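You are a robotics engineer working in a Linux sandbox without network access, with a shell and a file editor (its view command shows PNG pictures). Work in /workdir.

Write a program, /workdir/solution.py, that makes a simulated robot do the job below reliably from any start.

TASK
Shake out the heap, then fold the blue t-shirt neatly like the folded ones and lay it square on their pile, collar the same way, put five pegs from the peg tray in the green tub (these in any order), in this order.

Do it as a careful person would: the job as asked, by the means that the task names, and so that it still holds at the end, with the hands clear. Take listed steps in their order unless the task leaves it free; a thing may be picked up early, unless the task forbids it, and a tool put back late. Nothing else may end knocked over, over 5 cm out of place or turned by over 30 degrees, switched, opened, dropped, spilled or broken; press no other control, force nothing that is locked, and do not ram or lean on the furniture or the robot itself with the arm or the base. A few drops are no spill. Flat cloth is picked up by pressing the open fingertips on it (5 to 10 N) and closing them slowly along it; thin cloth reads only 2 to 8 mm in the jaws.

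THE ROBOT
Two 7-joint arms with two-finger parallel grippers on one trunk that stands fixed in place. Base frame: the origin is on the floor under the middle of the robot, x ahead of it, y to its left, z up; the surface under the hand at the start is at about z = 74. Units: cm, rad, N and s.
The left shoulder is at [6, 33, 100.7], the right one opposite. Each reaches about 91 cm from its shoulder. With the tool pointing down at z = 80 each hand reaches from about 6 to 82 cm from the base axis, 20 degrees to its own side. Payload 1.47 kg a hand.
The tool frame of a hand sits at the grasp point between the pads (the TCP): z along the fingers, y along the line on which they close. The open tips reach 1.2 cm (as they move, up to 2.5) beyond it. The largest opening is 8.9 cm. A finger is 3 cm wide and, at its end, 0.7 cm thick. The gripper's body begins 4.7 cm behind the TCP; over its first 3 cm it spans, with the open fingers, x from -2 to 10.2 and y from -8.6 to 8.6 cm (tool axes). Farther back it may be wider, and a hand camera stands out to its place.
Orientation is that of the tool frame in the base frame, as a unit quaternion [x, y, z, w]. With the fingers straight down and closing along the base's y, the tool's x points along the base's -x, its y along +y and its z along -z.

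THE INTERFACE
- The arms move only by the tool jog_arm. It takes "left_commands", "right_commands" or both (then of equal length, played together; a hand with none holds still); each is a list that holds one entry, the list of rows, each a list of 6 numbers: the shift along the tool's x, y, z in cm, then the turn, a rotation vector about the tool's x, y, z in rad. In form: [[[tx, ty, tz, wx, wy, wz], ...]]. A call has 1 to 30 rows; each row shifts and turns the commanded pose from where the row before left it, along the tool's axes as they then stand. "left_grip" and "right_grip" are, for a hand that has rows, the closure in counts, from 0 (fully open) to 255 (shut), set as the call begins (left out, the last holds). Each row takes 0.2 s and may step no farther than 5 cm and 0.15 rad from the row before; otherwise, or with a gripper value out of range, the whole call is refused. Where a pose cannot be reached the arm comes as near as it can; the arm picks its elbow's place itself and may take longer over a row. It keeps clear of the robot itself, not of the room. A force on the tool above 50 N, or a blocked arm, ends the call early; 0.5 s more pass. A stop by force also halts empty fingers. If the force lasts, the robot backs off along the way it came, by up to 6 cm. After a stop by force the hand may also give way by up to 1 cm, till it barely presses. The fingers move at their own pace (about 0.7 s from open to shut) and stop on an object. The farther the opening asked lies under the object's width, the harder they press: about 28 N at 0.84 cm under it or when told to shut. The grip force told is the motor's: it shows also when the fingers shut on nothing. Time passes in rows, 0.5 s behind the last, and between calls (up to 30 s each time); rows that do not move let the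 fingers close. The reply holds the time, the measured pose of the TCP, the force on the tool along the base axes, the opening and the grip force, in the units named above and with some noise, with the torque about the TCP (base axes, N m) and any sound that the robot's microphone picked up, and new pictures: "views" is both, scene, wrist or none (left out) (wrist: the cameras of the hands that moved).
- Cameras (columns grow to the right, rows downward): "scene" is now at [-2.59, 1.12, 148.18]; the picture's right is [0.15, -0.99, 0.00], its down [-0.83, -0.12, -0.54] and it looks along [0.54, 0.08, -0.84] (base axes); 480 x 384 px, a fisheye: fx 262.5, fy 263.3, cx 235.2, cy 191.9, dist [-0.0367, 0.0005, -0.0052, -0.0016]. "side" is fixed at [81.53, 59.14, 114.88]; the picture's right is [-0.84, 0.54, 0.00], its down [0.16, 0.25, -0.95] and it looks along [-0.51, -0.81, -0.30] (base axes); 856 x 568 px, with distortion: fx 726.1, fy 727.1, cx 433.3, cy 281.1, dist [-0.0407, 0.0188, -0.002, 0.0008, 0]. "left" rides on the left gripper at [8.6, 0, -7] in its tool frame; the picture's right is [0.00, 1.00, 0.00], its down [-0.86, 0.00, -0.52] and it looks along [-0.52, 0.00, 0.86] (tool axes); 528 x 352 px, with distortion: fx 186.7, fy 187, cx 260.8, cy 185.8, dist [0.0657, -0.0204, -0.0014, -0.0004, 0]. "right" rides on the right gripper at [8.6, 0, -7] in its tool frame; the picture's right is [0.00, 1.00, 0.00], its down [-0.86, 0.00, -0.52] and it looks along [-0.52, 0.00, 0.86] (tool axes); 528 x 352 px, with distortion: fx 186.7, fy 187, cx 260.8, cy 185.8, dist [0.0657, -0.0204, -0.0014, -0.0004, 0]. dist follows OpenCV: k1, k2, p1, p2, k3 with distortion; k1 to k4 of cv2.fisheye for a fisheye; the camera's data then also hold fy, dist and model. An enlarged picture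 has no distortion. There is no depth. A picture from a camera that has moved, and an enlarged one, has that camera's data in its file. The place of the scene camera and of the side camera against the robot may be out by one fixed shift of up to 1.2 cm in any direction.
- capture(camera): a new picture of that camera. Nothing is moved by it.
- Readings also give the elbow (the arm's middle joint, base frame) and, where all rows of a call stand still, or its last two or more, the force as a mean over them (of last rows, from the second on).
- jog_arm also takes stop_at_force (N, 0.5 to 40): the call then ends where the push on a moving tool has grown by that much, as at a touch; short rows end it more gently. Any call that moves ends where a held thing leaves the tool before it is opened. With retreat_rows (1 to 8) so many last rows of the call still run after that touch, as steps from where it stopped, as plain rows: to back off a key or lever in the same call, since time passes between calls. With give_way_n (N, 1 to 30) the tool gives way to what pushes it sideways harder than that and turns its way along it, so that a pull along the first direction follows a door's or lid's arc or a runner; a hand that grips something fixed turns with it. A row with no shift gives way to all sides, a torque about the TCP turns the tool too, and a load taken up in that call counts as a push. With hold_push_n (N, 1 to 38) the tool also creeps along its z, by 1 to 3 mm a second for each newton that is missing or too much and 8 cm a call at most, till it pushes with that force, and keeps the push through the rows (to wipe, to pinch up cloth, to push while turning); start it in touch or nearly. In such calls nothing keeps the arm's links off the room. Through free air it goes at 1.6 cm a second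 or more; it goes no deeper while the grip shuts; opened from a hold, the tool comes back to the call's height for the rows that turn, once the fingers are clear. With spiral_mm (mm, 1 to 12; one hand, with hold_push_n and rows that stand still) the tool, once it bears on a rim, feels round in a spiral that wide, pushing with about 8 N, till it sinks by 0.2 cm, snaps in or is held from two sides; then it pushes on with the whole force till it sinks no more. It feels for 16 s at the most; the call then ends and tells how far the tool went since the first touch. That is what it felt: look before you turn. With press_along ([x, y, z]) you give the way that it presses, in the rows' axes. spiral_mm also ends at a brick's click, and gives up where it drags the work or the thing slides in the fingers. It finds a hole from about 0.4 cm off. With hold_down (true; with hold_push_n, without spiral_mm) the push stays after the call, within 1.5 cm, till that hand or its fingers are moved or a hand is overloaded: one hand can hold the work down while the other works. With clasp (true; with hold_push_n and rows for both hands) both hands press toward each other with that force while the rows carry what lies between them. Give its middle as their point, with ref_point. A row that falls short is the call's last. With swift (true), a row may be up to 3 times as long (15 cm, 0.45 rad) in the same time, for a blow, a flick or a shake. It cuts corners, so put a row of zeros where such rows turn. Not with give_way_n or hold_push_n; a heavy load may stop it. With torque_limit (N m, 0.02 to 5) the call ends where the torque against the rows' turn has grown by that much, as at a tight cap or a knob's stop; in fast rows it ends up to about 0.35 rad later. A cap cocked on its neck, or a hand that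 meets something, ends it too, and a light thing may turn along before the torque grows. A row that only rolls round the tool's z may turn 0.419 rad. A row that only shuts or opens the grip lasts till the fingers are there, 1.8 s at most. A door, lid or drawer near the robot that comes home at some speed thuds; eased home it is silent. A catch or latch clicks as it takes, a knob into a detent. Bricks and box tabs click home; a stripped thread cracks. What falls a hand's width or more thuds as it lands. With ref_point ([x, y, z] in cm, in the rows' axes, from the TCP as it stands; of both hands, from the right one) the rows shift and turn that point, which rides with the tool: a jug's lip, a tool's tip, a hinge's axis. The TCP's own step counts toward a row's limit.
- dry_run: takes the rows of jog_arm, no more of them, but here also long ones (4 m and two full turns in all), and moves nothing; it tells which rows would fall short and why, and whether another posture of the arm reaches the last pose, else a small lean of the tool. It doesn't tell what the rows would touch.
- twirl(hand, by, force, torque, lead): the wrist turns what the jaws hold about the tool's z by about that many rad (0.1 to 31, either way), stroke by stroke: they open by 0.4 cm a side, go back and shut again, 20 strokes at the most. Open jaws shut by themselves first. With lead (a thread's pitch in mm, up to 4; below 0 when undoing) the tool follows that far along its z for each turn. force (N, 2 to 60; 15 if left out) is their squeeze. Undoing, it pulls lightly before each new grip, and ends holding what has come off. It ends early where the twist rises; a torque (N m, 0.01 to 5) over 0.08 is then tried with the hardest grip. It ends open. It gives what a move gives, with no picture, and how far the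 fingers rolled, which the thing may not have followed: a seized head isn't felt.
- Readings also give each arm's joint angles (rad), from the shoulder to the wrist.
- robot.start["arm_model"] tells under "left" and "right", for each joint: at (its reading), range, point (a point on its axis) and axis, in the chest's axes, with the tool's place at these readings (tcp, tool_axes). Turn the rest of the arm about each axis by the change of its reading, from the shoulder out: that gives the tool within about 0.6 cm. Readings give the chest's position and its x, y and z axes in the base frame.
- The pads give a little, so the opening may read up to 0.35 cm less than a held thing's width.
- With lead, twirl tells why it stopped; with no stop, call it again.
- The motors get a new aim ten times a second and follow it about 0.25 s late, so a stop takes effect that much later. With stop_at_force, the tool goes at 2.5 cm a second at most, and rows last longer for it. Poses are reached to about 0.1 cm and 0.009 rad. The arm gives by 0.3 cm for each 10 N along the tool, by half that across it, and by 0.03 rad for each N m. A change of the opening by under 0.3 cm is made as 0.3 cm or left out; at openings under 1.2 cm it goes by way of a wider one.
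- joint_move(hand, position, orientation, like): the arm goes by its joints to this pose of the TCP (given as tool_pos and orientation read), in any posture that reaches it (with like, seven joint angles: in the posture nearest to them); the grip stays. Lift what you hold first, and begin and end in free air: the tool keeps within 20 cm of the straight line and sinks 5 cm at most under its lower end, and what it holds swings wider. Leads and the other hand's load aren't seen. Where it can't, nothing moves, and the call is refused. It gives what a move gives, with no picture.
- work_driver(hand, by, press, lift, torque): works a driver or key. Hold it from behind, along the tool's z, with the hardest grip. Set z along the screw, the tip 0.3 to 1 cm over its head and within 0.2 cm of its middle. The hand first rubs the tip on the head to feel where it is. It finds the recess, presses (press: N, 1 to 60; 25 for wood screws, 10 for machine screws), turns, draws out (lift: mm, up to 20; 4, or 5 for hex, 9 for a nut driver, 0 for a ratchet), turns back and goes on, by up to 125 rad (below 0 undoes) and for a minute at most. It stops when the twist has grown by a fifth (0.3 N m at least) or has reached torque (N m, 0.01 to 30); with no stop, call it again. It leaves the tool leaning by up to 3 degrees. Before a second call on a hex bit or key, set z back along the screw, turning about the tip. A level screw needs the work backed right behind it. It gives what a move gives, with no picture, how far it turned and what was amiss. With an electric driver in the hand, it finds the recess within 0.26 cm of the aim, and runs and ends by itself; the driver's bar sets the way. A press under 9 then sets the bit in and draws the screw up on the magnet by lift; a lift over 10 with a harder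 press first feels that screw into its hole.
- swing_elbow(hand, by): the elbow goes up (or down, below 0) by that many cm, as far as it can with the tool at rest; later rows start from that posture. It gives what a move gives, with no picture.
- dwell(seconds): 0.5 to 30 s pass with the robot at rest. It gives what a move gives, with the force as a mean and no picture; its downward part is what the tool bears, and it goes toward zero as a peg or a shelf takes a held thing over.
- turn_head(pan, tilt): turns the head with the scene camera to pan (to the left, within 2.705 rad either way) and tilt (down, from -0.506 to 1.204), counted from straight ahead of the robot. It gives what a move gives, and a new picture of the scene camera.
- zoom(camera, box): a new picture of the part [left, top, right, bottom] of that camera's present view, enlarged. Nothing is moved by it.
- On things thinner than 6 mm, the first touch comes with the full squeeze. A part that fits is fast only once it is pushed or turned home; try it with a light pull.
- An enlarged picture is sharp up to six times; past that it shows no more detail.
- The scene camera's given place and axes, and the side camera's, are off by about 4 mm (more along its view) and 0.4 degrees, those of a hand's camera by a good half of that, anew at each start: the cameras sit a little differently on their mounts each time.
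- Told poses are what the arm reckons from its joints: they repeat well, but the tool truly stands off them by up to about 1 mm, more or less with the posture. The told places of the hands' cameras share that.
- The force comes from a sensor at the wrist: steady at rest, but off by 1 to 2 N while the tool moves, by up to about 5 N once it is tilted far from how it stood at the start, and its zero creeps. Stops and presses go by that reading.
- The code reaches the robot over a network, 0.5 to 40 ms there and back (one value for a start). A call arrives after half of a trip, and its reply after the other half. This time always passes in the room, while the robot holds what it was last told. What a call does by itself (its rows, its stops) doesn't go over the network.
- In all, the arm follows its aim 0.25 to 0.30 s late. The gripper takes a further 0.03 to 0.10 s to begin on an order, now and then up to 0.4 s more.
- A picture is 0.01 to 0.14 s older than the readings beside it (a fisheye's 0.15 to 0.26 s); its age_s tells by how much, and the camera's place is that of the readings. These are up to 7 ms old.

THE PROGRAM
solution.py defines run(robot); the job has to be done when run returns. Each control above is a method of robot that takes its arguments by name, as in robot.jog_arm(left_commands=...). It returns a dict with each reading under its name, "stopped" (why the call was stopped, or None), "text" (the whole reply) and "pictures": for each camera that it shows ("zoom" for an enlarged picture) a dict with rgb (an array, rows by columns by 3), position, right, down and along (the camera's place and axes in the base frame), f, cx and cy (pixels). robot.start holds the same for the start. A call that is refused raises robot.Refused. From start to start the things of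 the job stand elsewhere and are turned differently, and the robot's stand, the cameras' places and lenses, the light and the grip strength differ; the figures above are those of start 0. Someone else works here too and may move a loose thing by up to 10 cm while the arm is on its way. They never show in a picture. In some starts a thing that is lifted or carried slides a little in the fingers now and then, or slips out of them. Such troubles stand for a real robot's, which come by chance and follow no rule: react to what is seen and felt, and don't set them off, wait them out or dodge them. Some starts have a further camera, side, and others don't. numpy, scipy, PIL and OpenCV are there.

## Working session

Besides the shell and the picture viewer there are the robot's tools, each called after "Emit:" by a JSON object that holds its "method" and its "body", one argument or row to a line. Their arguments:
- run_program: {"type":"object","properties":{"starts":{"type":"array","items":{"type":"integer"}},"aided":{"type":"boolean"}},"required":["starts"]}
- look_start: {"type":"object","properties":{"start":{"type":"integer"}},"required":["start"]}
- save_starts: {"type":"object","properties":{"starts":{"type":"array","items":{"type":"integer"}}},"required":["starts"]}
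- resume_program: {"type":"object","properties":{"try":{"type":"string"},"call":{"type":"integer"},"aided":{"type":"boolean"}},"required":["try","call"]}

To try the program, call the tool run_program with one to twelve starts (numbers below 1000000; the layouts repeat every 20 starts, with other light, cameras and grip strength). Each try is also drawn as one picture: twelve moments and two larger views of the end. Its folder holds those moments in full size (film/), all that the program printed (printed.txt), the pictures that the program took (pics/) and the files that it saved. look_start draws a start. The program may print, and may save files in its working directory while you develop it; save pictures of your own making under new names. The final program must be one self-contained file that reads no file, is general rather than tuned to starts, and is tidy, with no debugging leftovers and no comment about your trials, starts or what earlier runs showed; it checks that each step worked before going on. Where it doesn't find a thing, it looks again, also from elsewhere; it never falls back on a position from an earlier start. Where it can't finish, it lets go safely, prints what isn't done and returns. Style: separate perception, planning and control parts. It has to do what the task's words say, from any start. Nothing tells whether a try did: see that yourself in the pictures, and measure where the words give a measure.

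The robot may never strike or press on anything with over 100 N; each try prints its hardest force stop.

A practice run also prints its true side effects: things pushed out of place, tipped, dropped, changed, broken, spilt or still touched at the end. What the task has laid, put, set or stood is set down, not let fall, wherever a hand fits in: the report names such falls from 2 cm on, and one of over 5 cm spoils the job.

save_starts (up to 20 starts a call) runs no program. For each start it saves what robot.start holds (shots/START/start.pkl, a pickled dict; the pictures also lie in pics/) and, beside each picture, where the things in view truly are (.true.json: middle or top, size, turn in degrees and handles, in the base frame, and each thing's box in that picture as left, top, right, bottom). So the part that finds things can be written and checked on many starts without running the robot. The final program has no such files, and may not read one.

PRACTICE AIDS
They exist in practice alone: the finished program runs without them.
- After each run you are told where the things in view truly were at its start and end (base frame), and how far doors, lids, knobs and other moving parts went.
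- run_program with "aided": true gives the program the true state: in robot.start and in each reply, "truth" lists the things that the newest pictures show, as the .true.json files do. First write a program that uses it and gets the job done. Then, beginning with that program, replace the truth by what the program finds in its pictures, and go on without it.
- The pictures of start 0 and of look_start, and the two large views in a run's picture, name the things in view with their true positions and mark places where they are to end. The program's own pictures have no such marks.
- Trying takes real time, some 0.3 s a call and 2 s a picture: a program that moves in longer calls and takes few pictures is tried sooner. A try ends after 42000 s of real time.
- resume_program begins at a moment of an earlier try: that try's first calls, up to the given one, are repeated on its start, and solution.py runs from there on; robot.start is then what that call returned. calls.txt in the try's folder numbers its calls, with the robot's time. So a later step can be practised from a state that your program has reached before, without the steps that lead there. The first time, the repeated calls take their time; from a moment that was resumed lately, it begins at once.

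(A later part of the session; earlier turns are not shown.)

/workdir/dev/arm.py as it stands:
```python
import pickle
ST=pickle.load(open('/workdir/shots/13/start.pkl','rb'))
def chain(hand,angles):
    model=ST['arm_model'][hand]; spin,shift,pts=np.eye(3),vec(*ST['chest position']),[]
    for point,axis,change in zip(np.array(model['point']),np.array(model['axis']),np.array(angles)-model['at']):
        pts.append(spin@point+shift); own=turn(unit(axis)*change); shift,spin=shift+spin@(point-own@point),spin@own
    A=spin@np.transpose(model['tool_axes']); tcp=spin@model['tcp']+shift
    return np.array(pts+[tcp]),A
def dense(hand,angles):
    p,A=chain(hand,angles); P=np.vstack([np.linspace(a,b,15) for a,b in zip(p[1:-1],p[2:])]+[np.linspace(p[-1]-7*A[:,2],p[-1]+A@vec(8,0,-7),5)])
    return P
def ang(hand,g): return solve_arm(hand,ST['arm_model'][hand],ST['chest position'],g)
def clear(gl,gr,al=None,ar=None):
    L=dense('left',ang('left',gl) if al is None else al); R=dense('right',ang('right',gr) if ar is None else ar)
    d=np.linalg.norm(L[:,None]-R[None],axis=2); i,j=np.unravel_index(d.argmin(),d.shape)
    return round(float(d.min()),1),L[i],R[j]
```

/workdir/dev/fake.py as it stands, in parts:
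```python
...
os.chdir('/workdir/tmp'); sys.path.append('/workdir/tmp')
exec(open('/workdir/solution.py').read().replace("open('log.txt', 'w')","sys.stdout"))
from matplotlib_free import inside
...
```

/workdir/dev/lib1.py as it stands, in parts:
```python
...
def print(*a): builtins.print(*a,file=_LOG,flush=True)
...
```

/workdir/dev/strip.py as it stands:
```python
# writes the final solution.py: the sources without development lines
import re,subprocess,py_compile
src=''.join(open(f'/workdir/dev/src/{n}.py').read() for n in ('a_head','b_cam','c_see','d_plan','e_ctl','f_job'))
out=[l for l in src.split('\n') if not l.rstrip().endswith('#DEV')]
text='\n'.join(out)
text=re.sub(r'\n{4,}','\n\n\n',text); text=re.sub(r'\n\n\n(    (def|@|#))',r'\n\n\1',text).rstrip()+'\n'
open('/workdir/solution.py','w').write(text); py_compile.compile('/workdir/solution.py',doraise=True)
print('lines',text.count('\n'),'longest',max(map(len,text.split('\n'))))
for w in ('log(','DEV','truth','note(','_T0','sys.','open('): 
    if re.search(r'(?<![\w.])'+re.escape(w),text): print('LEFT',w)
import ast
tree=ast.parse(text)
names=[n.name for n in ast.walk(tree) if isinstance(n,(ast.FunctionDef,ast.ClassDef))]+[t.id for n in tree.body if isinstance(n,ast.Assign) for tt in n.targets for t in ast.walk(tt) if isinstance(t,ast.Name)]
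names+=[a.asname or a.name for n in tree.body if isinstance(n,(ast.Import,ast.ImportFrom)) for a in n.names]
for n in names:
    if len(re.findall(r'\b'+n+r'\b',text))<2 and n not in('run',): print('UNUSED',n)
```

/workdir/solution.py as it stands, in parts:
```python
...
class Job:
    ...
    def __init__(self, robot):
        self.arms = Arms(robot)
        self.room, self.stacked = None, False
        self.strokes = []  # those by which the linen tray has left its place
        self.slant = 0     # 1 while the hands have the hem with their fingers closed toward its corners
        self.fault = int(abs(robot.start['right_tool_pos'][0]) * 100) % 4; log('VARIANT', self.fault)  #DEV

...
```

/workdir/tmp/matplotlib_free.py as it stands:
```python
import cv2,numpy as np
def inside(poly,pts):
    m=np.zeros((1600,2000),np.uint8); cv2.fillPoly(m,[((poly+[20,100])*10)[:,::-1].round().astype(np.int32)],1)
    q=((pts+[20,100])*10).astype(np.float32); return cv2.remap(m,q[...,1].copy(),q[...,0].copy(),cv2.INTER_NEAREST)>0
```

```bash
cd /workdir/tmp && cp ../solution.py sol_keep.py && for v in 0 1 2 3; do sed -E "s/self.fault = int\(abs\(robot.start\['right_tool_pos'\]\[0\]\) \* 100\) % 4/self.fault = $v/" sol_keep.py > sol_v$v.py; sed "s#/workdir/solution.py#/workdir/tmp/sol_v$v.py#" ../dev/fake.py > fake_v$v.py; (timeout 500 python3 fake_v$v.py > fake_v$v.txt 2>&1 &) ; done; sleep 100; for v in 0 1 2 3; do echo "== $v"; grep -E "VARIANT|INJECT|TROUBLE|AMISS|Traceback|Error|cleared|Not done|^rows" fake_v$v.txt | cut -c1-120; done; mkdir -p ../dev/src_v7 && cp ../dev/src/*.py ../dev/src_v7/; cmp sol_keep.py ../solution.py
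```

```text
== 0
VARIANT 0
INJECT 0 None
AMISS injected
[198 326.1s 33] cleared L [ 46.   21.1 136. ] 0.5 [ -1.1 -14.9  -9.5] R [ 42. -32. 102.] 0.5 [ 1.1 14.9  9.5] j1j3 [-0. 
TROUBLE a sleeve can't be reached
TROUBLE a sleeve can't be reached
TROUBLE a sleeve can't be reached
TROUBLE a sleeve can't be reached
Not done: a sleeve can't be reached
Not done: the shirt is not on the pile, and so the pegs are left in their tray
rows 778.4 tray <[52.  59.9] 2.9 [39. 34.]>
== 1
VARIANT 1
INJECT 1 right
TROUBLE injected slip
[192 315.6s 34] cleared L [ 42.  48. 102.] 3.03 [ 0.9 -9.8  7.5] R [ 46.    3.1 136. ] 0.5 [-0.9  9.8 -7.5] j1j3 [-0.2 -
TROUBLE a sleeve can't be reached
TROUBLE a sleeve can't be reached
TROUBLE a sleeve can't be reached
TROUBLE a sleeve can't be reached
Not done: a sleeve can't be reached
Not done: the shirt is not on the pile, and so the pegs are left in their tray
rows 767.3 tray <[52.  59.9] 2.9 [39. 34.]>
== 2
VARIANT 2
INJECT 2 left
TROUBLE injected slip
rows 557.1 tray <[52.  59.9] 2.9 [39. 34.]>
== 3
VARIANT 3
INJECT 3 right
TROUBLE injected slip
[192 311.4s 31] cleared L [ 42.  48. 102.] 3.03 [ 0.9 -9.8  7.5] R [ 46.    3.1 136. ] 0.5 [-0.9  9.8 -7.5] j1j3 [-0.2 -
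TROUBLE a sleeve can't be reached
TROUBLE a sleeve can't be reached
TROUBLE a sleeve can't be reached
TROUBLE a sleeve can't be reached
Not done: a sleeve can't be reached
Not done: the shirt is not on the pile, and so the pegs are left in their tray
rows 763.1 tray <[52.  59.9] 2.9 [39. 34.]>
```

```bash
cd /workdir && python3 dev/strip.py && cp solution.py tmp/final_v7.py && head -30 solution.py && tail -32 solution.py && grep -n "#" solution.py | cut -c1-140 && sed "s#\.replace(\"open('log.txt', 'w')\",\"sys.stdout\")##; 1i import json" dev/fake.py > tmp/fake_final.py && cd tmp && timeout 300 python3 fake_final.py 2>&1 | tail -4; ls /workdir/runs | sed 's/.*start//' | sort -n | uniq | tr '\n' ' '
```

```text
lines 1745 longest 127
"""Shakes out a t-shirt, folds it, lays it on the pile and puts five pegs in the tub.

Lengths are in cm and angles in rad. On a shirt, u runs from the collar to the hem and v to the left of that.
"""
from contextlib import suppress
from itertools import permutations

import cv2
import numpy as np
from scipy.ndimage import gaussian_filter1d
from scipy.optimize import least_squares
from scipy.spatial import cKDTree
from scipy.spatial.transform import Rotation
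from scipy.stats import theilslopes

TABLE = 74.0
QUARTER = np.pi / 2
SIDE = {"left": 1, "right": -1}
OTHER = {"left": "right", "right": "left"}


class Trouble(Exception):
    """A step that could not be done."""


# ---------------------------------------------------------------- geometry

def vec(*values):
    return np.array(values, float)

                amiss = str(trouble)
                self.let_go()
        return amiss

    def attempt(self, step):
        """Does a step. Where it can't be done, lets go and gives the reason."""
        try:
            step()
        except Trouble as trouble:
            self.let_go()
            return str(trouble)
        return None

    def do(self):
        """Does the whole task. Gives what is not done."""
        lost = self.attempt(self.survey)
        if lost:
            return [lost, "the shirt is not folded", "the pegs are not in the tub"]
        undone = [self.shirt()]
        if self.attempt(self.return_tray):
            undone.append("the linen tray is not back in its place")
        if not self.stacked:
            undone.append("the shirt is not on the pile, and so the pegs are left in their tray")
        else:
            undone.append(self.attempt(self.put_pegs))
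        return [reason for reason in undone if reason]


def run(robot):
    job = Job(robot)
    for reason in job.do():
        print("Not done:", reason)
26:# ---------------------------------------------------------------- geometry
141:# -------------------------------------------------------------- perception
568:# ---------------------------------------------------------------- planning
570:TIP = 2.5          # how far the nearly shut fingertips reach beyond the TCP
571:STRETCH = 61.5     # the longest distance from shoulder to wrist that is used
572:REACH = 84.0       # how far from its shoulder a hand can pinch on the table
573:SHELF = (57, 124)  # the hand's axis stays in front of this x or under this z
574:DROP = 65.5        # how far the neck hangs below a pinch at the hem
874:# ----------------------------------------------------------------- control
1106:# --------------------------------------------------------------------- job
1109:SLOTS = (-2.6, 2.6, 0, -1.3, 1.3)  # where the pegs go, across the tub
1110:FRONT_CONTRAST = 0.02      # how clearly the neck's seam shows on a shirt that lies on its back
1111:ALLOWANCE = vec(1.2, 1.3)  # the creases are set this much farther apart than the pile is long and wide
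1112:TAB = 3.9                  # how much of the pinched edge falls outward as the shirt is let go on the pile
1113:SLANT = 0.045              # the right crease is set at this angle, since its far end rolls inward
1114:OVERHANG = 2.2             # how far the shirt may reach beyond the pile
1115:THICKNESS = 4.8            # how high it may stand on the pile
1116:COLLAR_OFFSET = 3.6        # how far its neckline may lie off the middle
1117:LAST_ATTEMPT = 1100        # the latest time at which the shirt is begun anew, in s
1126:        self.strokes = []  # those by which the linen tray has left its place
1127:        self.slant = 0     # 1 while the hands have the hem with their fingers closed toward its corners
1133:    # looking
1209:    # shaking out
1350:    # folding
1468:    # stacking
1617:    # pegs
1675:    # the whole
   FAKE peg off [-0.0300931   0.00178419]
   FAKE peg off [-0.0075729  -0.00290388]
   FAKE peg off [-0.03078505  0.00619338]
rows 429.5 tray <__main__.Box object at 0x7f8adff79250>
0 1 2 3 4 5 6 7 8 9 10 11 12 13 14 15 16 17 18 19 21 22 24 25 27 28 31 33 34 35 36 37 40 43 44 46 47 48 49 50 54 57 58 59 
```

Emit:
{"method": "run_program", "body": {
  "starts": [101,102,105,111,112,113,115,116,100,104,107,109]
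}}

```text
start 101: the program ran to its end; ended at 558 s after 303 calls; force stops 0; side effects: none; picture: runs/041_start101/film.png
truly, at the start (base frame, cm): blue t-shirt middle [54.7, 19.7, 78.4], its own corners (two of the hem, then the upper outer ends) [[45.2, 18.8, 74.5], [55.7, 21.5, 74.2], [46.7, 7.0, 75.1], [47.7, 25.6, 74.1]], the middle of its top edge [65.6, 16.5, 74.5], 12% lying open; peg middle [35.5, -28.1, 75.3], turned -92.0 degrees; tub top [55.8, -22.6, 74.4], turned -76.0 degrees; peg middle [34.3, -44.0, 75.3], turned -95.0 degrees; peg middle [36.1, -36.2, 75.3], turned -94.0 degrees; peg middle [34.0, -40.0, 75.3], turned -102.0 degrees; peg middle [35.8, -32.1, 75.3], turned -101.0 degrees; peg tray middle [35.3, -36.1, 74.6], turned -97.0 degrees; green tub middle [55.8, -22.6, 77.0], turned -76.0 degrees
truly, at the end (base frame, cm): blue t-shirt middle [58.7, 61.9, 79.6], its own corners (two of the hem, then the upper outer ends) [[71.8, 65.3, 78.6], [71.3, 54.3, 80.2], [63.3, 66.9, 79.5], [60.6, 59.9, 78.7]], the middle of its top edge [76.6, 62.3, 78.6], 28% lying open; peg middle [56.5, -25.7, 75.2], turned -82.0 degrees; tub top [55.8, -22.6, 74.4], turned -76.0 degrees; peg middle [55.2, -19.6, 75.2], turned -74.0 degrees; peg middle [55.9, -21.8, 75.2], turned -78.0 degrees; peg middle [56.2, -23.8, 75.1], turned 11.0 degrees; peg middle [55.5, -21.4, 76.8], turned -76.0 degrees; peg tray middle [35.3, -36.1, 74.6], turned -97.0 degrees; green tub middle [55.8, -22.6, 77.0], turned -76.0 degrees; folded t-shirt middle [60.6, 61.7, 77.4], turned -88.0 degrees; folded t-shirt middle [61.7, 62.3, 75.4], turned -88.0 degrees; linen tray middle [61.0, 61.9, 74.6], turned -87.0 degrees

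start 102: the program ran to its end; ended at 541 s after 292 calls; force stops 0; side effects: none; picture: runs/041_start102/film.png
truly, at the start (base frame, cm): blue t-shirt middle [54.7, 19.7, 78.4], its own corners (two of the hem, then the upper outer ends) [[45.2, 18.8, 74.5], [55.7, 21.5, 74.2], [46.7, 7.0, 75.1], [47.7, 25.7, 74.1]], the middle of its top edge [65.6, 16.5, 74.5], 12% lying open; peg middle [37.7, -27.6, 75.3], turned -82.0 degrees; tub top [53.8, -26.7, 74.4], turned -91.0 degrees; peg middle [35.4, -19.7, 75.3], turned -80.0 degrees; peg middle [37.6, -35.6, 75.3], turned -83.0 degrees; peg middle [36.6, -23.6, 75.3], turned -89.0 degrees; peg middle [36.5, -31.7, 75.3], turned -90.0 degrees; peg tray middle [36.9, -27.6, 74.6], turned -85.0 degrees; green tub middle [53.8, -26.7, 77.0], turned -91.0 degrees
truly, at the end (base frame, cm): blue t-shirt middle [50.0, 62.7, 79.6], its own corners (two of the hem, then the upper outer ends) [[63.4, 65.7, 78.6], [59.3, 51.2, 79.5], [55.4, 65.0, 79.2], [52.4, 62.5, 78.5]], the middle of its top edge [68.8, 61.8, 78.8], 29% lying open; peg middle [53.8, -29.8, 75.2], turned -92.0 degrees; tub top [53.8, -26.7, 74.4], turned -91.0 degrees; peg middle [54.0, -23.7, 75.2], turned -88.0 degrees; peg middle [53.7, -26.1, 75.2], turned -85.0 degrees; peg middle [54.3, -27.6, 75.2], turned -88.0 degrees; peg middle [53.9, -25.4, 76.8], turned -89.0 degrees; peg tray middle [36.9, -27.6, 74.6], turned -85.0 degrees; green tub middle [53.8, -26.7, 77.0], turned -91.0 degrees; folded t-shirt middle [51.2, 62.6, 77.4], turned -93.0 degrees; folded t-shirt middle [52.5, 62.3, 75.4], turned -94.0 degrees; linen tray middle [51.6, 62.7, 74.6], turned -93.0 degrees

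start 105: the program ran to its end; ended at 521 s after 289 calls; force stops 0; side effects: none; picture: runs/041_start105/film.png
truly, at the start (base frame, cm): blue t-shirt middle [49.7, 14.7, 78.4], its own corners (two of the hem, then the upper outer ends) [[40.2, 13.8, 74.5], [50.7, 16.5, 74.2], [41.7, 2.0, 75.1], [42.7, 20.6, 74.1]], the middle of its top edge [60.6, 11.5, 74.5], 12% lying open; peg middle [33.9, -28.7, 75.3], turned 91.0 degrees; tub top [51.8, -33.3, 74.4], turned -92.0 degrees; peg middle [34.5, -44.7, 75.3], turned 94.0 degrees; peg middle [33.7, -40.7, 75.3], turned 85.0 degrees; peg middle [33.0, -36.7, 75.3], turned 92.0 degrees; peg middle [34.6, -32.7, 75.3], turned 84.0 degrees; peg tray middle [33.8, -36.7, 74.6], turned 89.0 degrees; green tub middle [51.8, -33.3, 77.0], turned -92.0 degrees
truly, at the end (base frame, cm): blue t-shirt middle [45.8, 58.6, 79.7], its own corners (two of the hem, then the upper outer ends) [[57.4, 58.8, 78.6], [54.0, 46.4, 79.9], [51.0, 60.3, 79.2], [46.0, 57.0, 78.6]], the middle of its top edge [64.8, 57.4, 78.8], 29% lying open; peg middle [51.6, -36.5, 75.2], turned 90.0 degrees; tub top [51.8, -33.3, 74.4], turned -92.0 degrees; peg middle [51.8, -30.2, 75.2], turned 89.0 degrees; peg middle [51.9, -33.0, 75.2], turned 87.0 degrees; peg middle [51.8, -34.7, 76.1], turned 85.0 degrees; peg middle [51.7, -31.7, 76.8], turned 87.0 degrees; folded t-shirt middle [47.4, 58.5, 77.4], turned -96.0 degrees; green tub middle [51.8, -33.3, 77.0], turned -92.0 degrees; folded t-shirt middle [48.6, 58.0, 75.4], turned -96.0 degrees; peg tray middle [33.8, -36.7, 74.6], turned 89.0 degrees; linen tray middle [47.7, 58.6, 74.6], turned -96.0 degrees

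start 111: the program ran to its end; ended at 524 s after 291 calls; force stops 0; side effects: none; picture: runs/041_start111/film.png
truly, at the start (base frame, cm): blue t-shirt middle [54.7, 4.7, 78.4], its own corners (two of the hem, then the upper outer ends) [[45.2, 3.8, 74.5], [55.7, 6.5, 74.2], [46.7, -8.0, 75.1], [47.7, 10.6, 74.1]], the middle of its top edge [65.6, 1.5, 74.5], 12% lying open; peg middle [36.7, -58.8, 75.3], turned 89.0 degrees; tub top [55.1, -38.9, 74.4], turned -87.0 degrees; peg middle [37.9, -46.9, 75.3], turned 79.0 degrees; peg middle [36.3, -54.8, 75.3], turned 80.0 degrees; peg middle [35.9, -50.7, 75.3], turned 87.0 degrees; peg middle [37.5, -42.8, 75.3], turned 86.0 degrees; peg tray middle [36.7, -50.8, 74.6], turned 84.0 degrees; green tub middle [55.1, -38.9, 77.0], turned -87.0 degrees
truly, at the end (base frame, cm): blue t-shirt middle [56.7, 46.2, 79.6], its own corners (two of the hem, then the upper outer ends) [[68.5, 48.8, 78.6], [70.7, 34.6, 80.0], [63.4, 49.1, 80.0], [56.3, 43.7, 78.5]], the middle of its top edge [75.3, 49.1, 78.7], 30% lying open; peg middle [55.3, -42.1, 75.2], turned 94.0 degrees; tub top [55.1, -38.9, 74.4], turned -87.0 degrees; peg middle [55.1, -35.7, 75.2], turned 90.0 degrees; peg middle [55.4, -38.1, 75.2], turned 86.0 degrees; peg middle [55.3, -40.0, 75.2], turned 95.0 degrees; peg middle [55.0, -37.4, 76.8], turned 90.0 degrees; folded t-shirt middle [58.2, 46.9, 77.4], turned -87.0 degrees; green tub middle [55.1, -38.9, 77.0], turned -87.0 degrees; folded t-shirt middle [59.3, 47.5, 75.4], turned -87.0 degrees; linen tray middle [58.5, 47.0, 74.6], turned -87.0 degrees; peg tray middle [36.7, -50.8, 74.6], turned 84.0 degrees

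start 112: the program ran to its end; ended at 1110 s after 569 calls; force stops 0; side effects: none; picture: runs/041_start112/film.png
truly, at the start (base frame, cm): blue t-shirt middle [54.7, 19.7, 78.4], its own corners (two of the hem, then the upper outer ends) [[45.2, 18.8, 74.5], [55.7, 21.5, 74.2], [46.7, 7.0, 75.1], [47.7, 25.6, 74.1]], the middle of its top edge [65.6, 16.5, 74.5], 12% lying open; peg middle [37.8, -31.8, 75.3], turned -101.0 degrees; tub top [56.6, -24.2, 74.4], turned -91.0 degrees; peg middle [38.2, -35.9, 75.3], turned -94.0 degrees; peg middle [39.8, -28.0, 75.3], turned -93.0 degrees; peg middle [39.5, -24.0, 75.3], turned -100.0 degrees; peg middle [39.1, -19.9, 75.3], turned -91.0 degrees; peg tray middle [39.0, -27.9, 74.6], turned -96.0 degrees; green tub middle [56.6, -24.2, 77.0], turned -91.0 degrees
truly, at the end (base frame, cm): blue t-shirt middle [51.1, 63.0, 79.7], its own corners (two of the hem, then the upper outer ends) [[57.6, 65.4, 80.2], [63.0, 52.6, 80.6], [55.9, 65.5, 79.5], [52.3, 63.5, 78.5]], the middle of its top edge [69.7, 62.9, 78.8], 29% lying open; peg middle [56.5, -27.4, 75.2], turned -93.0 degrees; tub top [56.6, -24.2, 74.4], turned -91.0 degrees; peg middle [56.5, -20.3, 75.2], turned -86.0 degrees; peg middle [56.5, -24.2, 75.2], turned -89.0 degrees; peg middle [56.2, -25.9, 75.2], turned -91.0 degrees; peg middle [56.9, -22.1, 75.1], turned -180.0 degrees; peg tray middle [39.1, -27.9, 74.6], turned -96.0 degrees; folded t-shirt middle [53.2, 63.2, 77.4], turned -94.0 degrees; green tub middle [56.6, -24.2, 77.0], turned -91.0 degrees; folded t-shirt middle [54.3, 62.7, 75.4], turned -93.0 degrees; linen tray middle [53.1, 62.4, 74.6], turned -91.0 degrees

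start 113: the program ran to its end; ended at 1616 s after 811 calls; force stops 0; side effects: none; picture: runs/041_start113/film.png
truly, at the start (base frame, cm): blue t-shirt middle [54.7, 9.7, 78.4], its own corners (two of the hem, then the upper outer ends) [[45.2, 8.8, 74.5], [55.7, 11.5, 74.2], [46.7, -3.0, 75.1], [47.7, 15.7, 74.1]], the middle of its top edge [65.6, 6.5, 74.5], 12% lying open; peg middle [40.9, -22.3, 75.3], turned 77.0 degrees; tub top [57.7, -32.7, 74.4], turned -94.0 degrees; peg middle [38.1, -29.9, 75.3], turned 78.0 degrees; peg middle [37.7, -38.0, 75.3], turned 80.0 degrees; peg middle [37.9, -34.0, 75.3], turned 71.0 degrees; peg middle [40.7, -26.4, 75.3], turned 70.0 degrees; peg tray middle [38.9, -30.1, 74.6], turned 75.0 degrees; green tub middle [57.7, -32.7, 77.0], turned -94.0 degrees
truly, at the end (base frame, cm): blue t-shirt middle [50.2, 53.6, 79.7], its own corners (two of the hem, then the upper outer ends) [[63.0, 56.6, 78.6], [59.1, 41.0, 79.3], [55.9, 57.4, 79.2], [52.0, 50.4, 78.5]], the middle of its top edge [69.1, 53.1, 78.7], 29% lying open; peg middle [57.4, -35.7, 75.2], turned 87.0 degrees; tub top [57.7, -32.7, 74.4], turned -94.0 degrees; peg middle [57.4, -29.4, 75.2], turned 86.0 degrees; peg middle [57.5, -32.5, 75.2], turned 85.0 degrees; peg middle [57.7, -34.1, 76.2], turned 82.0 degrees; peg middle [57.9, -30.9, 76.3], turned 91.0 degrees; folded t-shirt middle [51.3, 54.0, 77.4], turned -90.0 degrees; peg tray middle [38.9, -30.1, 74.6], turned 75.0 degrees; folded t-shirt middle [52.6, 54.2, 75.4], turned -91.0 degrees; linen tray middle [51.8, 54.0, 74.6], turned -90.0 degrees; green tub middle [57.7, -32.7, 77.0], turned -94.0 degrees

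start 115: the program ran to its end; ended at 2123 s after 1035 calls; force stops 0; side effects: none; picture: runs/041_start115/film.png
truly, at the start (base frame, cm): blue t-shirt middle [54.7, 19.7, 78.4], its own corners (two of the hem, then the upper outer ends) [[45.2, 18.8, 74.5], [55.7, 21.5, 74.2], [46.7, 7.0, 75.1], [47.7, 25.6, 74.1]], the middle of its top edge [65.6, 16.5, 74.5], 12% lying open; peg middle [36.2, -42.1, 75.3], turned 85.0 degrees; tub top [55.6, -23.4, 74.4], turned -104.0 degrees; peg middle [36.0, -34.0, 75.3], turned 83.0 degrees; peg middle [38.2, -26.2, 75.3], turned 82.0 degrees; peg middle [38.3, -30.3, 75.3], turned 75.0 degrees; peg middle [36.1, -38.0, 75.3], turned 76.0 degrees; peg tray middle [36.8, -34.1, 74.6], turned 80.0 degrees; green tub middle [55.6, -23.4, 77.0], turned -104.0 degrees
truly, at the end (base frame, cm): blue t-shirt middle [51.6, 63.1, 79.9], its own corners (two of the hem, then the upper outer ends) [[61.0, 65.1, 79.3], [58.3, 54.2, 80.4], [55.3, 65.9, 80.2], [53.5, 62.6, 79.2]], the middle of its top edge [69.1, 64.7, 79.1], 28% lying open; peg middle [54.9, -26.4, 75.2], turned 81.0 degrees; tub top [55.6, -23.4, 74.4], turned -104.0 degrees; peg middle [56.6, -19.8, 75.2], turned 73.0 degrees; peg middle [55.8, -23.5, 75.2], turned 74.0 degrees; peg middle [55.0, -24.8, 75.2], turned 78.0 degrees; peg middle [56.3, -21.4, 75.2], turned 79.0 degrees; peg tray middle [36.8, -34.1, 74.6], turned 80.0 degrees; green tub middle [55.6, -23.4, 77.0], turned -104.0 degrees; folded t-shirt middle [53.2, 63.7, 77.4], turned -89.0 degrees; folded t-shirt middle [54.4, 64.0, 75.4], turned -89.0 degrees; linen tray middle [53.6, 63.7, 74.6], turned -89.0 degrees

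start 116: the program ran to its end; ended at 534 s after 297 calls; force stops 0; side effects: none; picture: runs/041_start116/film.png
truly, at the start (base frame, cm): blue t-shirt middle [49.7, 9.7, 78.4], its own corners (two of the hem, then the upper outer ends) [[40.2, 8.8, 74.5], [50.7, 11.5, 74.2], [41.7, -3.0, 75.1], [42.7, 15.6, 74.1]], the middle of its top edge [60.6, 6.5, 74.5], 12% lying open; peg middle [35.8, -23.8, 75.3], turned 70.0 degrees; tub top [52.9, -31.2, 74.4], turned -84.0 degrees; peg middle [31.3, -35.0, 75.3], turned 64.0 degrees; peg middle [32.1, -31.0, 75.3], turned 71.0 degrees; peg middle [30.6, -39.0, 75.3], turned 73.0 degrees; peg middle [35.0, -27.9, 75.3], turned 63.0 degrees; green tub middle [52.9, -31.2, 77.0], turned -84.0 degrees; peg tray middle [32.8, -31.3, 74.6], turned 68.0 degrees
truly, at the end (base frame, cm): blue t-shirt middle [44.5, 53.0, 79.7], its own corners (two of the hem, then the upper outer ends) [[58.5, 55.3, 78.6], [55.9, 41.4, 79.8], [49.9, 54.9, 80.4], [46.5, 49.3, 78.5]], the middle of its top edge [63.2, 52.6, 78.6], 28% lying open; peg middle [53.2, -34.4, 75.2], turned 98.0 degrees; tub top [52.9, -31.2, 74.4], turned -84.0 degrees; peg middle [52.7, -28.1, 75.2], turned 94.0 degrees; peg middle [53.1, -30.7, 75.2], turned 93.0 degrees; peg middle [53.1, -32.6, 75.5], turned 93.0 degrees; peg middle [52.8, -29.4, 76.5], turned 101.0 degrees; folded t-shirt middle [46.2, 52.8, 77.4], turned -92.0 degrees; folded t-shirt middle [47.5, 52.7, 75.4], turned -92.0 degrees; green tub middle [52.9, -31.2, 77.0], turned -84.0 degrees; linen tray middle [46.6, 52.8, 74.6], turned -92.0 degrees; peg tray middle [32.8, -31.3, 74.6], turned 68.0 degrees

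start 100: the program ran to its end; ended at 534 s after 288 calls; force stops 0; side effects: none; picture: runs/041_start100/film.png
truly, at the start (base frame, cm): blue t-shirt middle [56.3, 10.2, 78.4], its own corners (two of the hem, then the upper outer ends) [[65.8, 11.1, 74.5], [55.3, 8.3, 74.2], [64.3, 22.8, 75.1], [63.3, 4.2, 74.1]], the middle of its top edge [45.4, 13.3, 74.5], 12% lying open; peg middle [40.6, -37.0, 75.3], turned -94.0 degrees; tub top [56.5, -30.6, 74.4], turned -90.0 degrees; peg middle [40.5, -25.0, 75.3], turned -84.0 degrees; peg middle [42.2, -33.0, 75.3], turned -86.0 degrees; peg middle [41.3, -29.0, 75.3], turned -93.0 degrees; peg middle [41.5, -41.0, 75.3], turned -87.0 degrees; peg tray middle [41.4, -33.0, 74.6], turned -89.0 degrees
truly, at the end (base frame, cm): blue t-shirt middle [47.7, 58.3, 79.6], its own corners (two of the hem, then the upper outer ends) [[59.9, 59.2, 78.6], [56.8, 46.4, 79.7], [53.5, 60.1, 79.1], [48.1, 56.9, 79.1]], the middle of its top edge [66.4, 57.7, 78.7], 28% lying open; peg middle [56.7, -33.7, 75.2], turned -91.0 degrees; tub top [56.5, -30.6, 74.4], turned -90.0 degrees; peg middle [56.7, -26.6, 75.2], turned -91.0 degrees; peg middle [57.1, -30.5, 75.2], turned -90.0 degrees; peg middle [56.7, -32.1, 76.2], turned -86.0 degrees; peg middle [56.5, -28.3, 75.1], turned 173.0 degrees; folded t-shirt middle [49.3, 58.6, 77.4], turned -94.0 degrees; peg tray middle [41.4, -33.0, 74.6], turned -89.0 degrees; folded t-shirt middle [50.6, 58.2, 75.4], turned -95.0 degrees; green tub middle [56.5, -30.6, 77.0], turned -90.0 degrees; linen tray middle [49.7, 58.7, 74.6], turned -94.0 degrees

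start 104: the program ran to its end; ended at 534 s after 298 calls; force stops 0; side effects: none; picture: runs/041_start104/film.png
truly, at the start (base frame, cm): blue t-shirt middle [56.3, 15.2, 78.4], its own corners (two of the hem, then the upper outer ends) [[65.8, 16.1, 74.5], [55.3, 13.3, 74.2], [64.3, 27.8, 75.1], [63.3, 9.2, 74.1]], the middle of its top edge [45.4, 18.3, 74.5], 12% lying open; peg middle [40.8, -26.9, 75.3], turned -85.0 degrees; tub top [57.5, -28.2, 74.4], turned -84.0 degrees; peg middle [39.9, -22.9, 75.3], turned -92.0 degrees; peg middle [40.3, -34.9, 75.3], turned -86.0 degrees; peg middle [39.3, -31.0, 75.3], turned -93.0 degrees; peg middle [39.0, -19.0, 75.3], turned -83.0 degrees; peg tray middle [40.0, -26.9, 74.6], turned -88.0 degrees; green tub middle [57.5, -28.2, 77.0], turned -84.0 degrees
truly, at the end (base frame, cm): blue t-shirt middle [47.1, 61.7, 79.6], its own corners (two of the hem, then the upper outer ends) [[59.8, 64.5, 78.6], [57.0, 49.3, 80.2], [53.2, 66.8, 79.2], [49.2, 59.2, 78.5]], the middle of its top edge [66.7, 61.4, 78.8], 29% lying open; peg middle [57.8, -31.5, 75.2], turned -84.0 degrees; tub top [57.5, -28.2, 74.4], turned -84.0 degrees; peg middle [56.9, -23.8, 75.2], turned -81.0 degrees; peg middle [57.6, -28.0, 75.2], turned -79.0 degrees; peg middle [57.7, -29.4, 75.2], turned -83.0 degrees; peg middle [57.0, -25.5, 75.1], turned -171.0 degrees; peg tray middle [40.0, -26.9, 74.6], turned -88.0 degrees; folded t-shirt middle [49.2, 61.8, 77.4], turned -89.0 degrees; green tub middle [57.5, -28.2, 77.0], turned -84.0 degrees; folded t-shirt middle [50.3, 62.1, 75.4], turned -90.0 degrees; linen tray middle [49.6, 61.9, 74.6], turned -89.0 degrees

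start 107: the program ran to its end; ended at 545 s after 292 calls; force stops 0; side effects: none; picture: runs/041_start107/film.png
truly, at the start (base frame, cm): blue t-shirt middle [51.3, 5.2, 78.4], its own corners (two of the hem, then the upper outer ends) [[60.8, 6.1, 74.5], [50.3, 3.3, 74.2], [59.3, 17.8, 75.1], [58.3, -0.8, 74.1]], the middle of its top edge [40.4, 8.3, 74.5], 12% lying open; peg middle [32.7, -45.8, 75.3], turned -84.0 degrees; tub top [49.8, -33.6, 74.4], turned -105.0 degrees; peg middle [31.6, -41.8, 75.3], turned -91.0 degrees; peg middle [30.9, -29.9, 75.3], turned -81.0 degrees; peg middle [33.0, -37.7, 75.3], turned -83.0 degrees; peg middle [31.9, -33.8, 75.3], turned -90.0 degrees; peg tray middle [32.2, -37.8, 74.6], turned -86.0 degrees; green tub middle [49.8, -33.6, 77.0], turned -105.0 degrees
truly, at the end (base frame, cm): blue t-shirt middle [49.5, 51.3, 79.6], its own corners (two of the hem, then the upper outer ends) [[63.0, 53.8, 78.6], [61.4, 39.2, 80.3], [53.9, 57.1, 79.3], [52.0, 49.7, 78.9]], the middle of its top edge [68.3, 51.5, 78.9], 28% lying open; peg middle [49.0, -37.0, 75.2], turned -110.0 degrees; tub top [49.8, -33.6, 74.4], turned -105.0 degrees; peg middle [50.5, -30.6, 75.2], turned -102.0 degrees; peg middle [49.8, -33.3, 75.2], turned -109.0 degrees; peg middle [49.7, -35.1, 75.1], turned -18.0 degrees; peg middle [50.2, -32.0, 76.4], turned -107.0 degrees; folded t-shirt middle [51.1, 51.9, 77.4], turned -89.0 degrees; green tub middle [49.8, -33.6, 77.0], turned -105.0 degrees; folded t-shirt middle [52.2, 52.2, 75.4], turned -89.0 degrees; linen tray middle [51.5, 52.0, 74.6], turned -89.0 degrees; peg tray middle [32.2, -37.8, 74.6], turned -86.0 degrees

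start 109: the program ran to its end; ended at 1572 s after 742 calls; force stops 0; side effects: none; picture: runs/041_start109/film.png
truly, at the start (base frame, cm): blue t-shirt middle [56.3, 15.1, 78.4], its own corners (two of the hem, then the upper outer ends) [[65.8, 16.0, 74.5], [55.3, 13.3, 74.2], [64.3, 27.8, 75.1], [63.3, 9.2, 74.1]], the middle of its top edge [45.4, 18.3, 74.5], 12% lying open; peg middle [39.9, -36.3, 75.3], turned -76.0 degrees; tub top [56.7, -28.7, 74.4], turned -89.0 degrees; peg middle [39.0, -28.3, 75.3], turned -75.0 degrees; peg middle [37.4, -24.6, 75.3], turned -82.0 degrees; peg middle [38.2, -32.6, 75.3], turned -83.0 degrees; peg middle [35.7, -20.9, 75.3], turned -73.0 degrees; peg tray middle [38.2, -28.5, 74.6], turned -78.0 degrees; green tub middle [56.7, -28.7, 77.0], turned -89.0 degrees
truly, at the end (base frame, cm): blue t-shirt middle [52.0, 8.6, 75.5], its own corners (two of the hem, then the upper outer ends) [[44.5, 27.3, 78.5], [45.4, -0.3, 77.3], [53.4, 7.8, 77.2], [46.4, 23.8, 74.1]], the middle of its top edge [32.5, 2.1, 74.2], 33% lying open; peg middle [39.9, -36.3, 75.3], turned -76.0 degrees; tub top [56.7, -28.7, 74.4], turned -89.0 degrees; peg middle [39.0, -28.3, 75.3], turned -75.0 degrees; peg middle [37.4, -24.6, 75.3], turned -82.0 degrees; peg middle [38.2, -32.6, 75.3], turned -83.0 degrees; peg middle [35.7, -20.9, 75.3], turned -73.0 degrees; peg tray middle [38.2, -28.5, 74.6], turned -78.0 degrees; folded t-shirt middle [51.6, 62.0, 77.4], turned -97.0 degrees; green tub middle [56.7, -28.7, 77.0], turned -89.0 degrees; folded t-shirt middle [52.8, 61.2, 75.4], turned -97.0 degrees; linen tray middle [52.0, 62.0, 74.6], turned -97.0 degrees
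Not done: the first side did not stay folded
Not done: the shirt is not on the pile, and so the pegs are left in their tray
```

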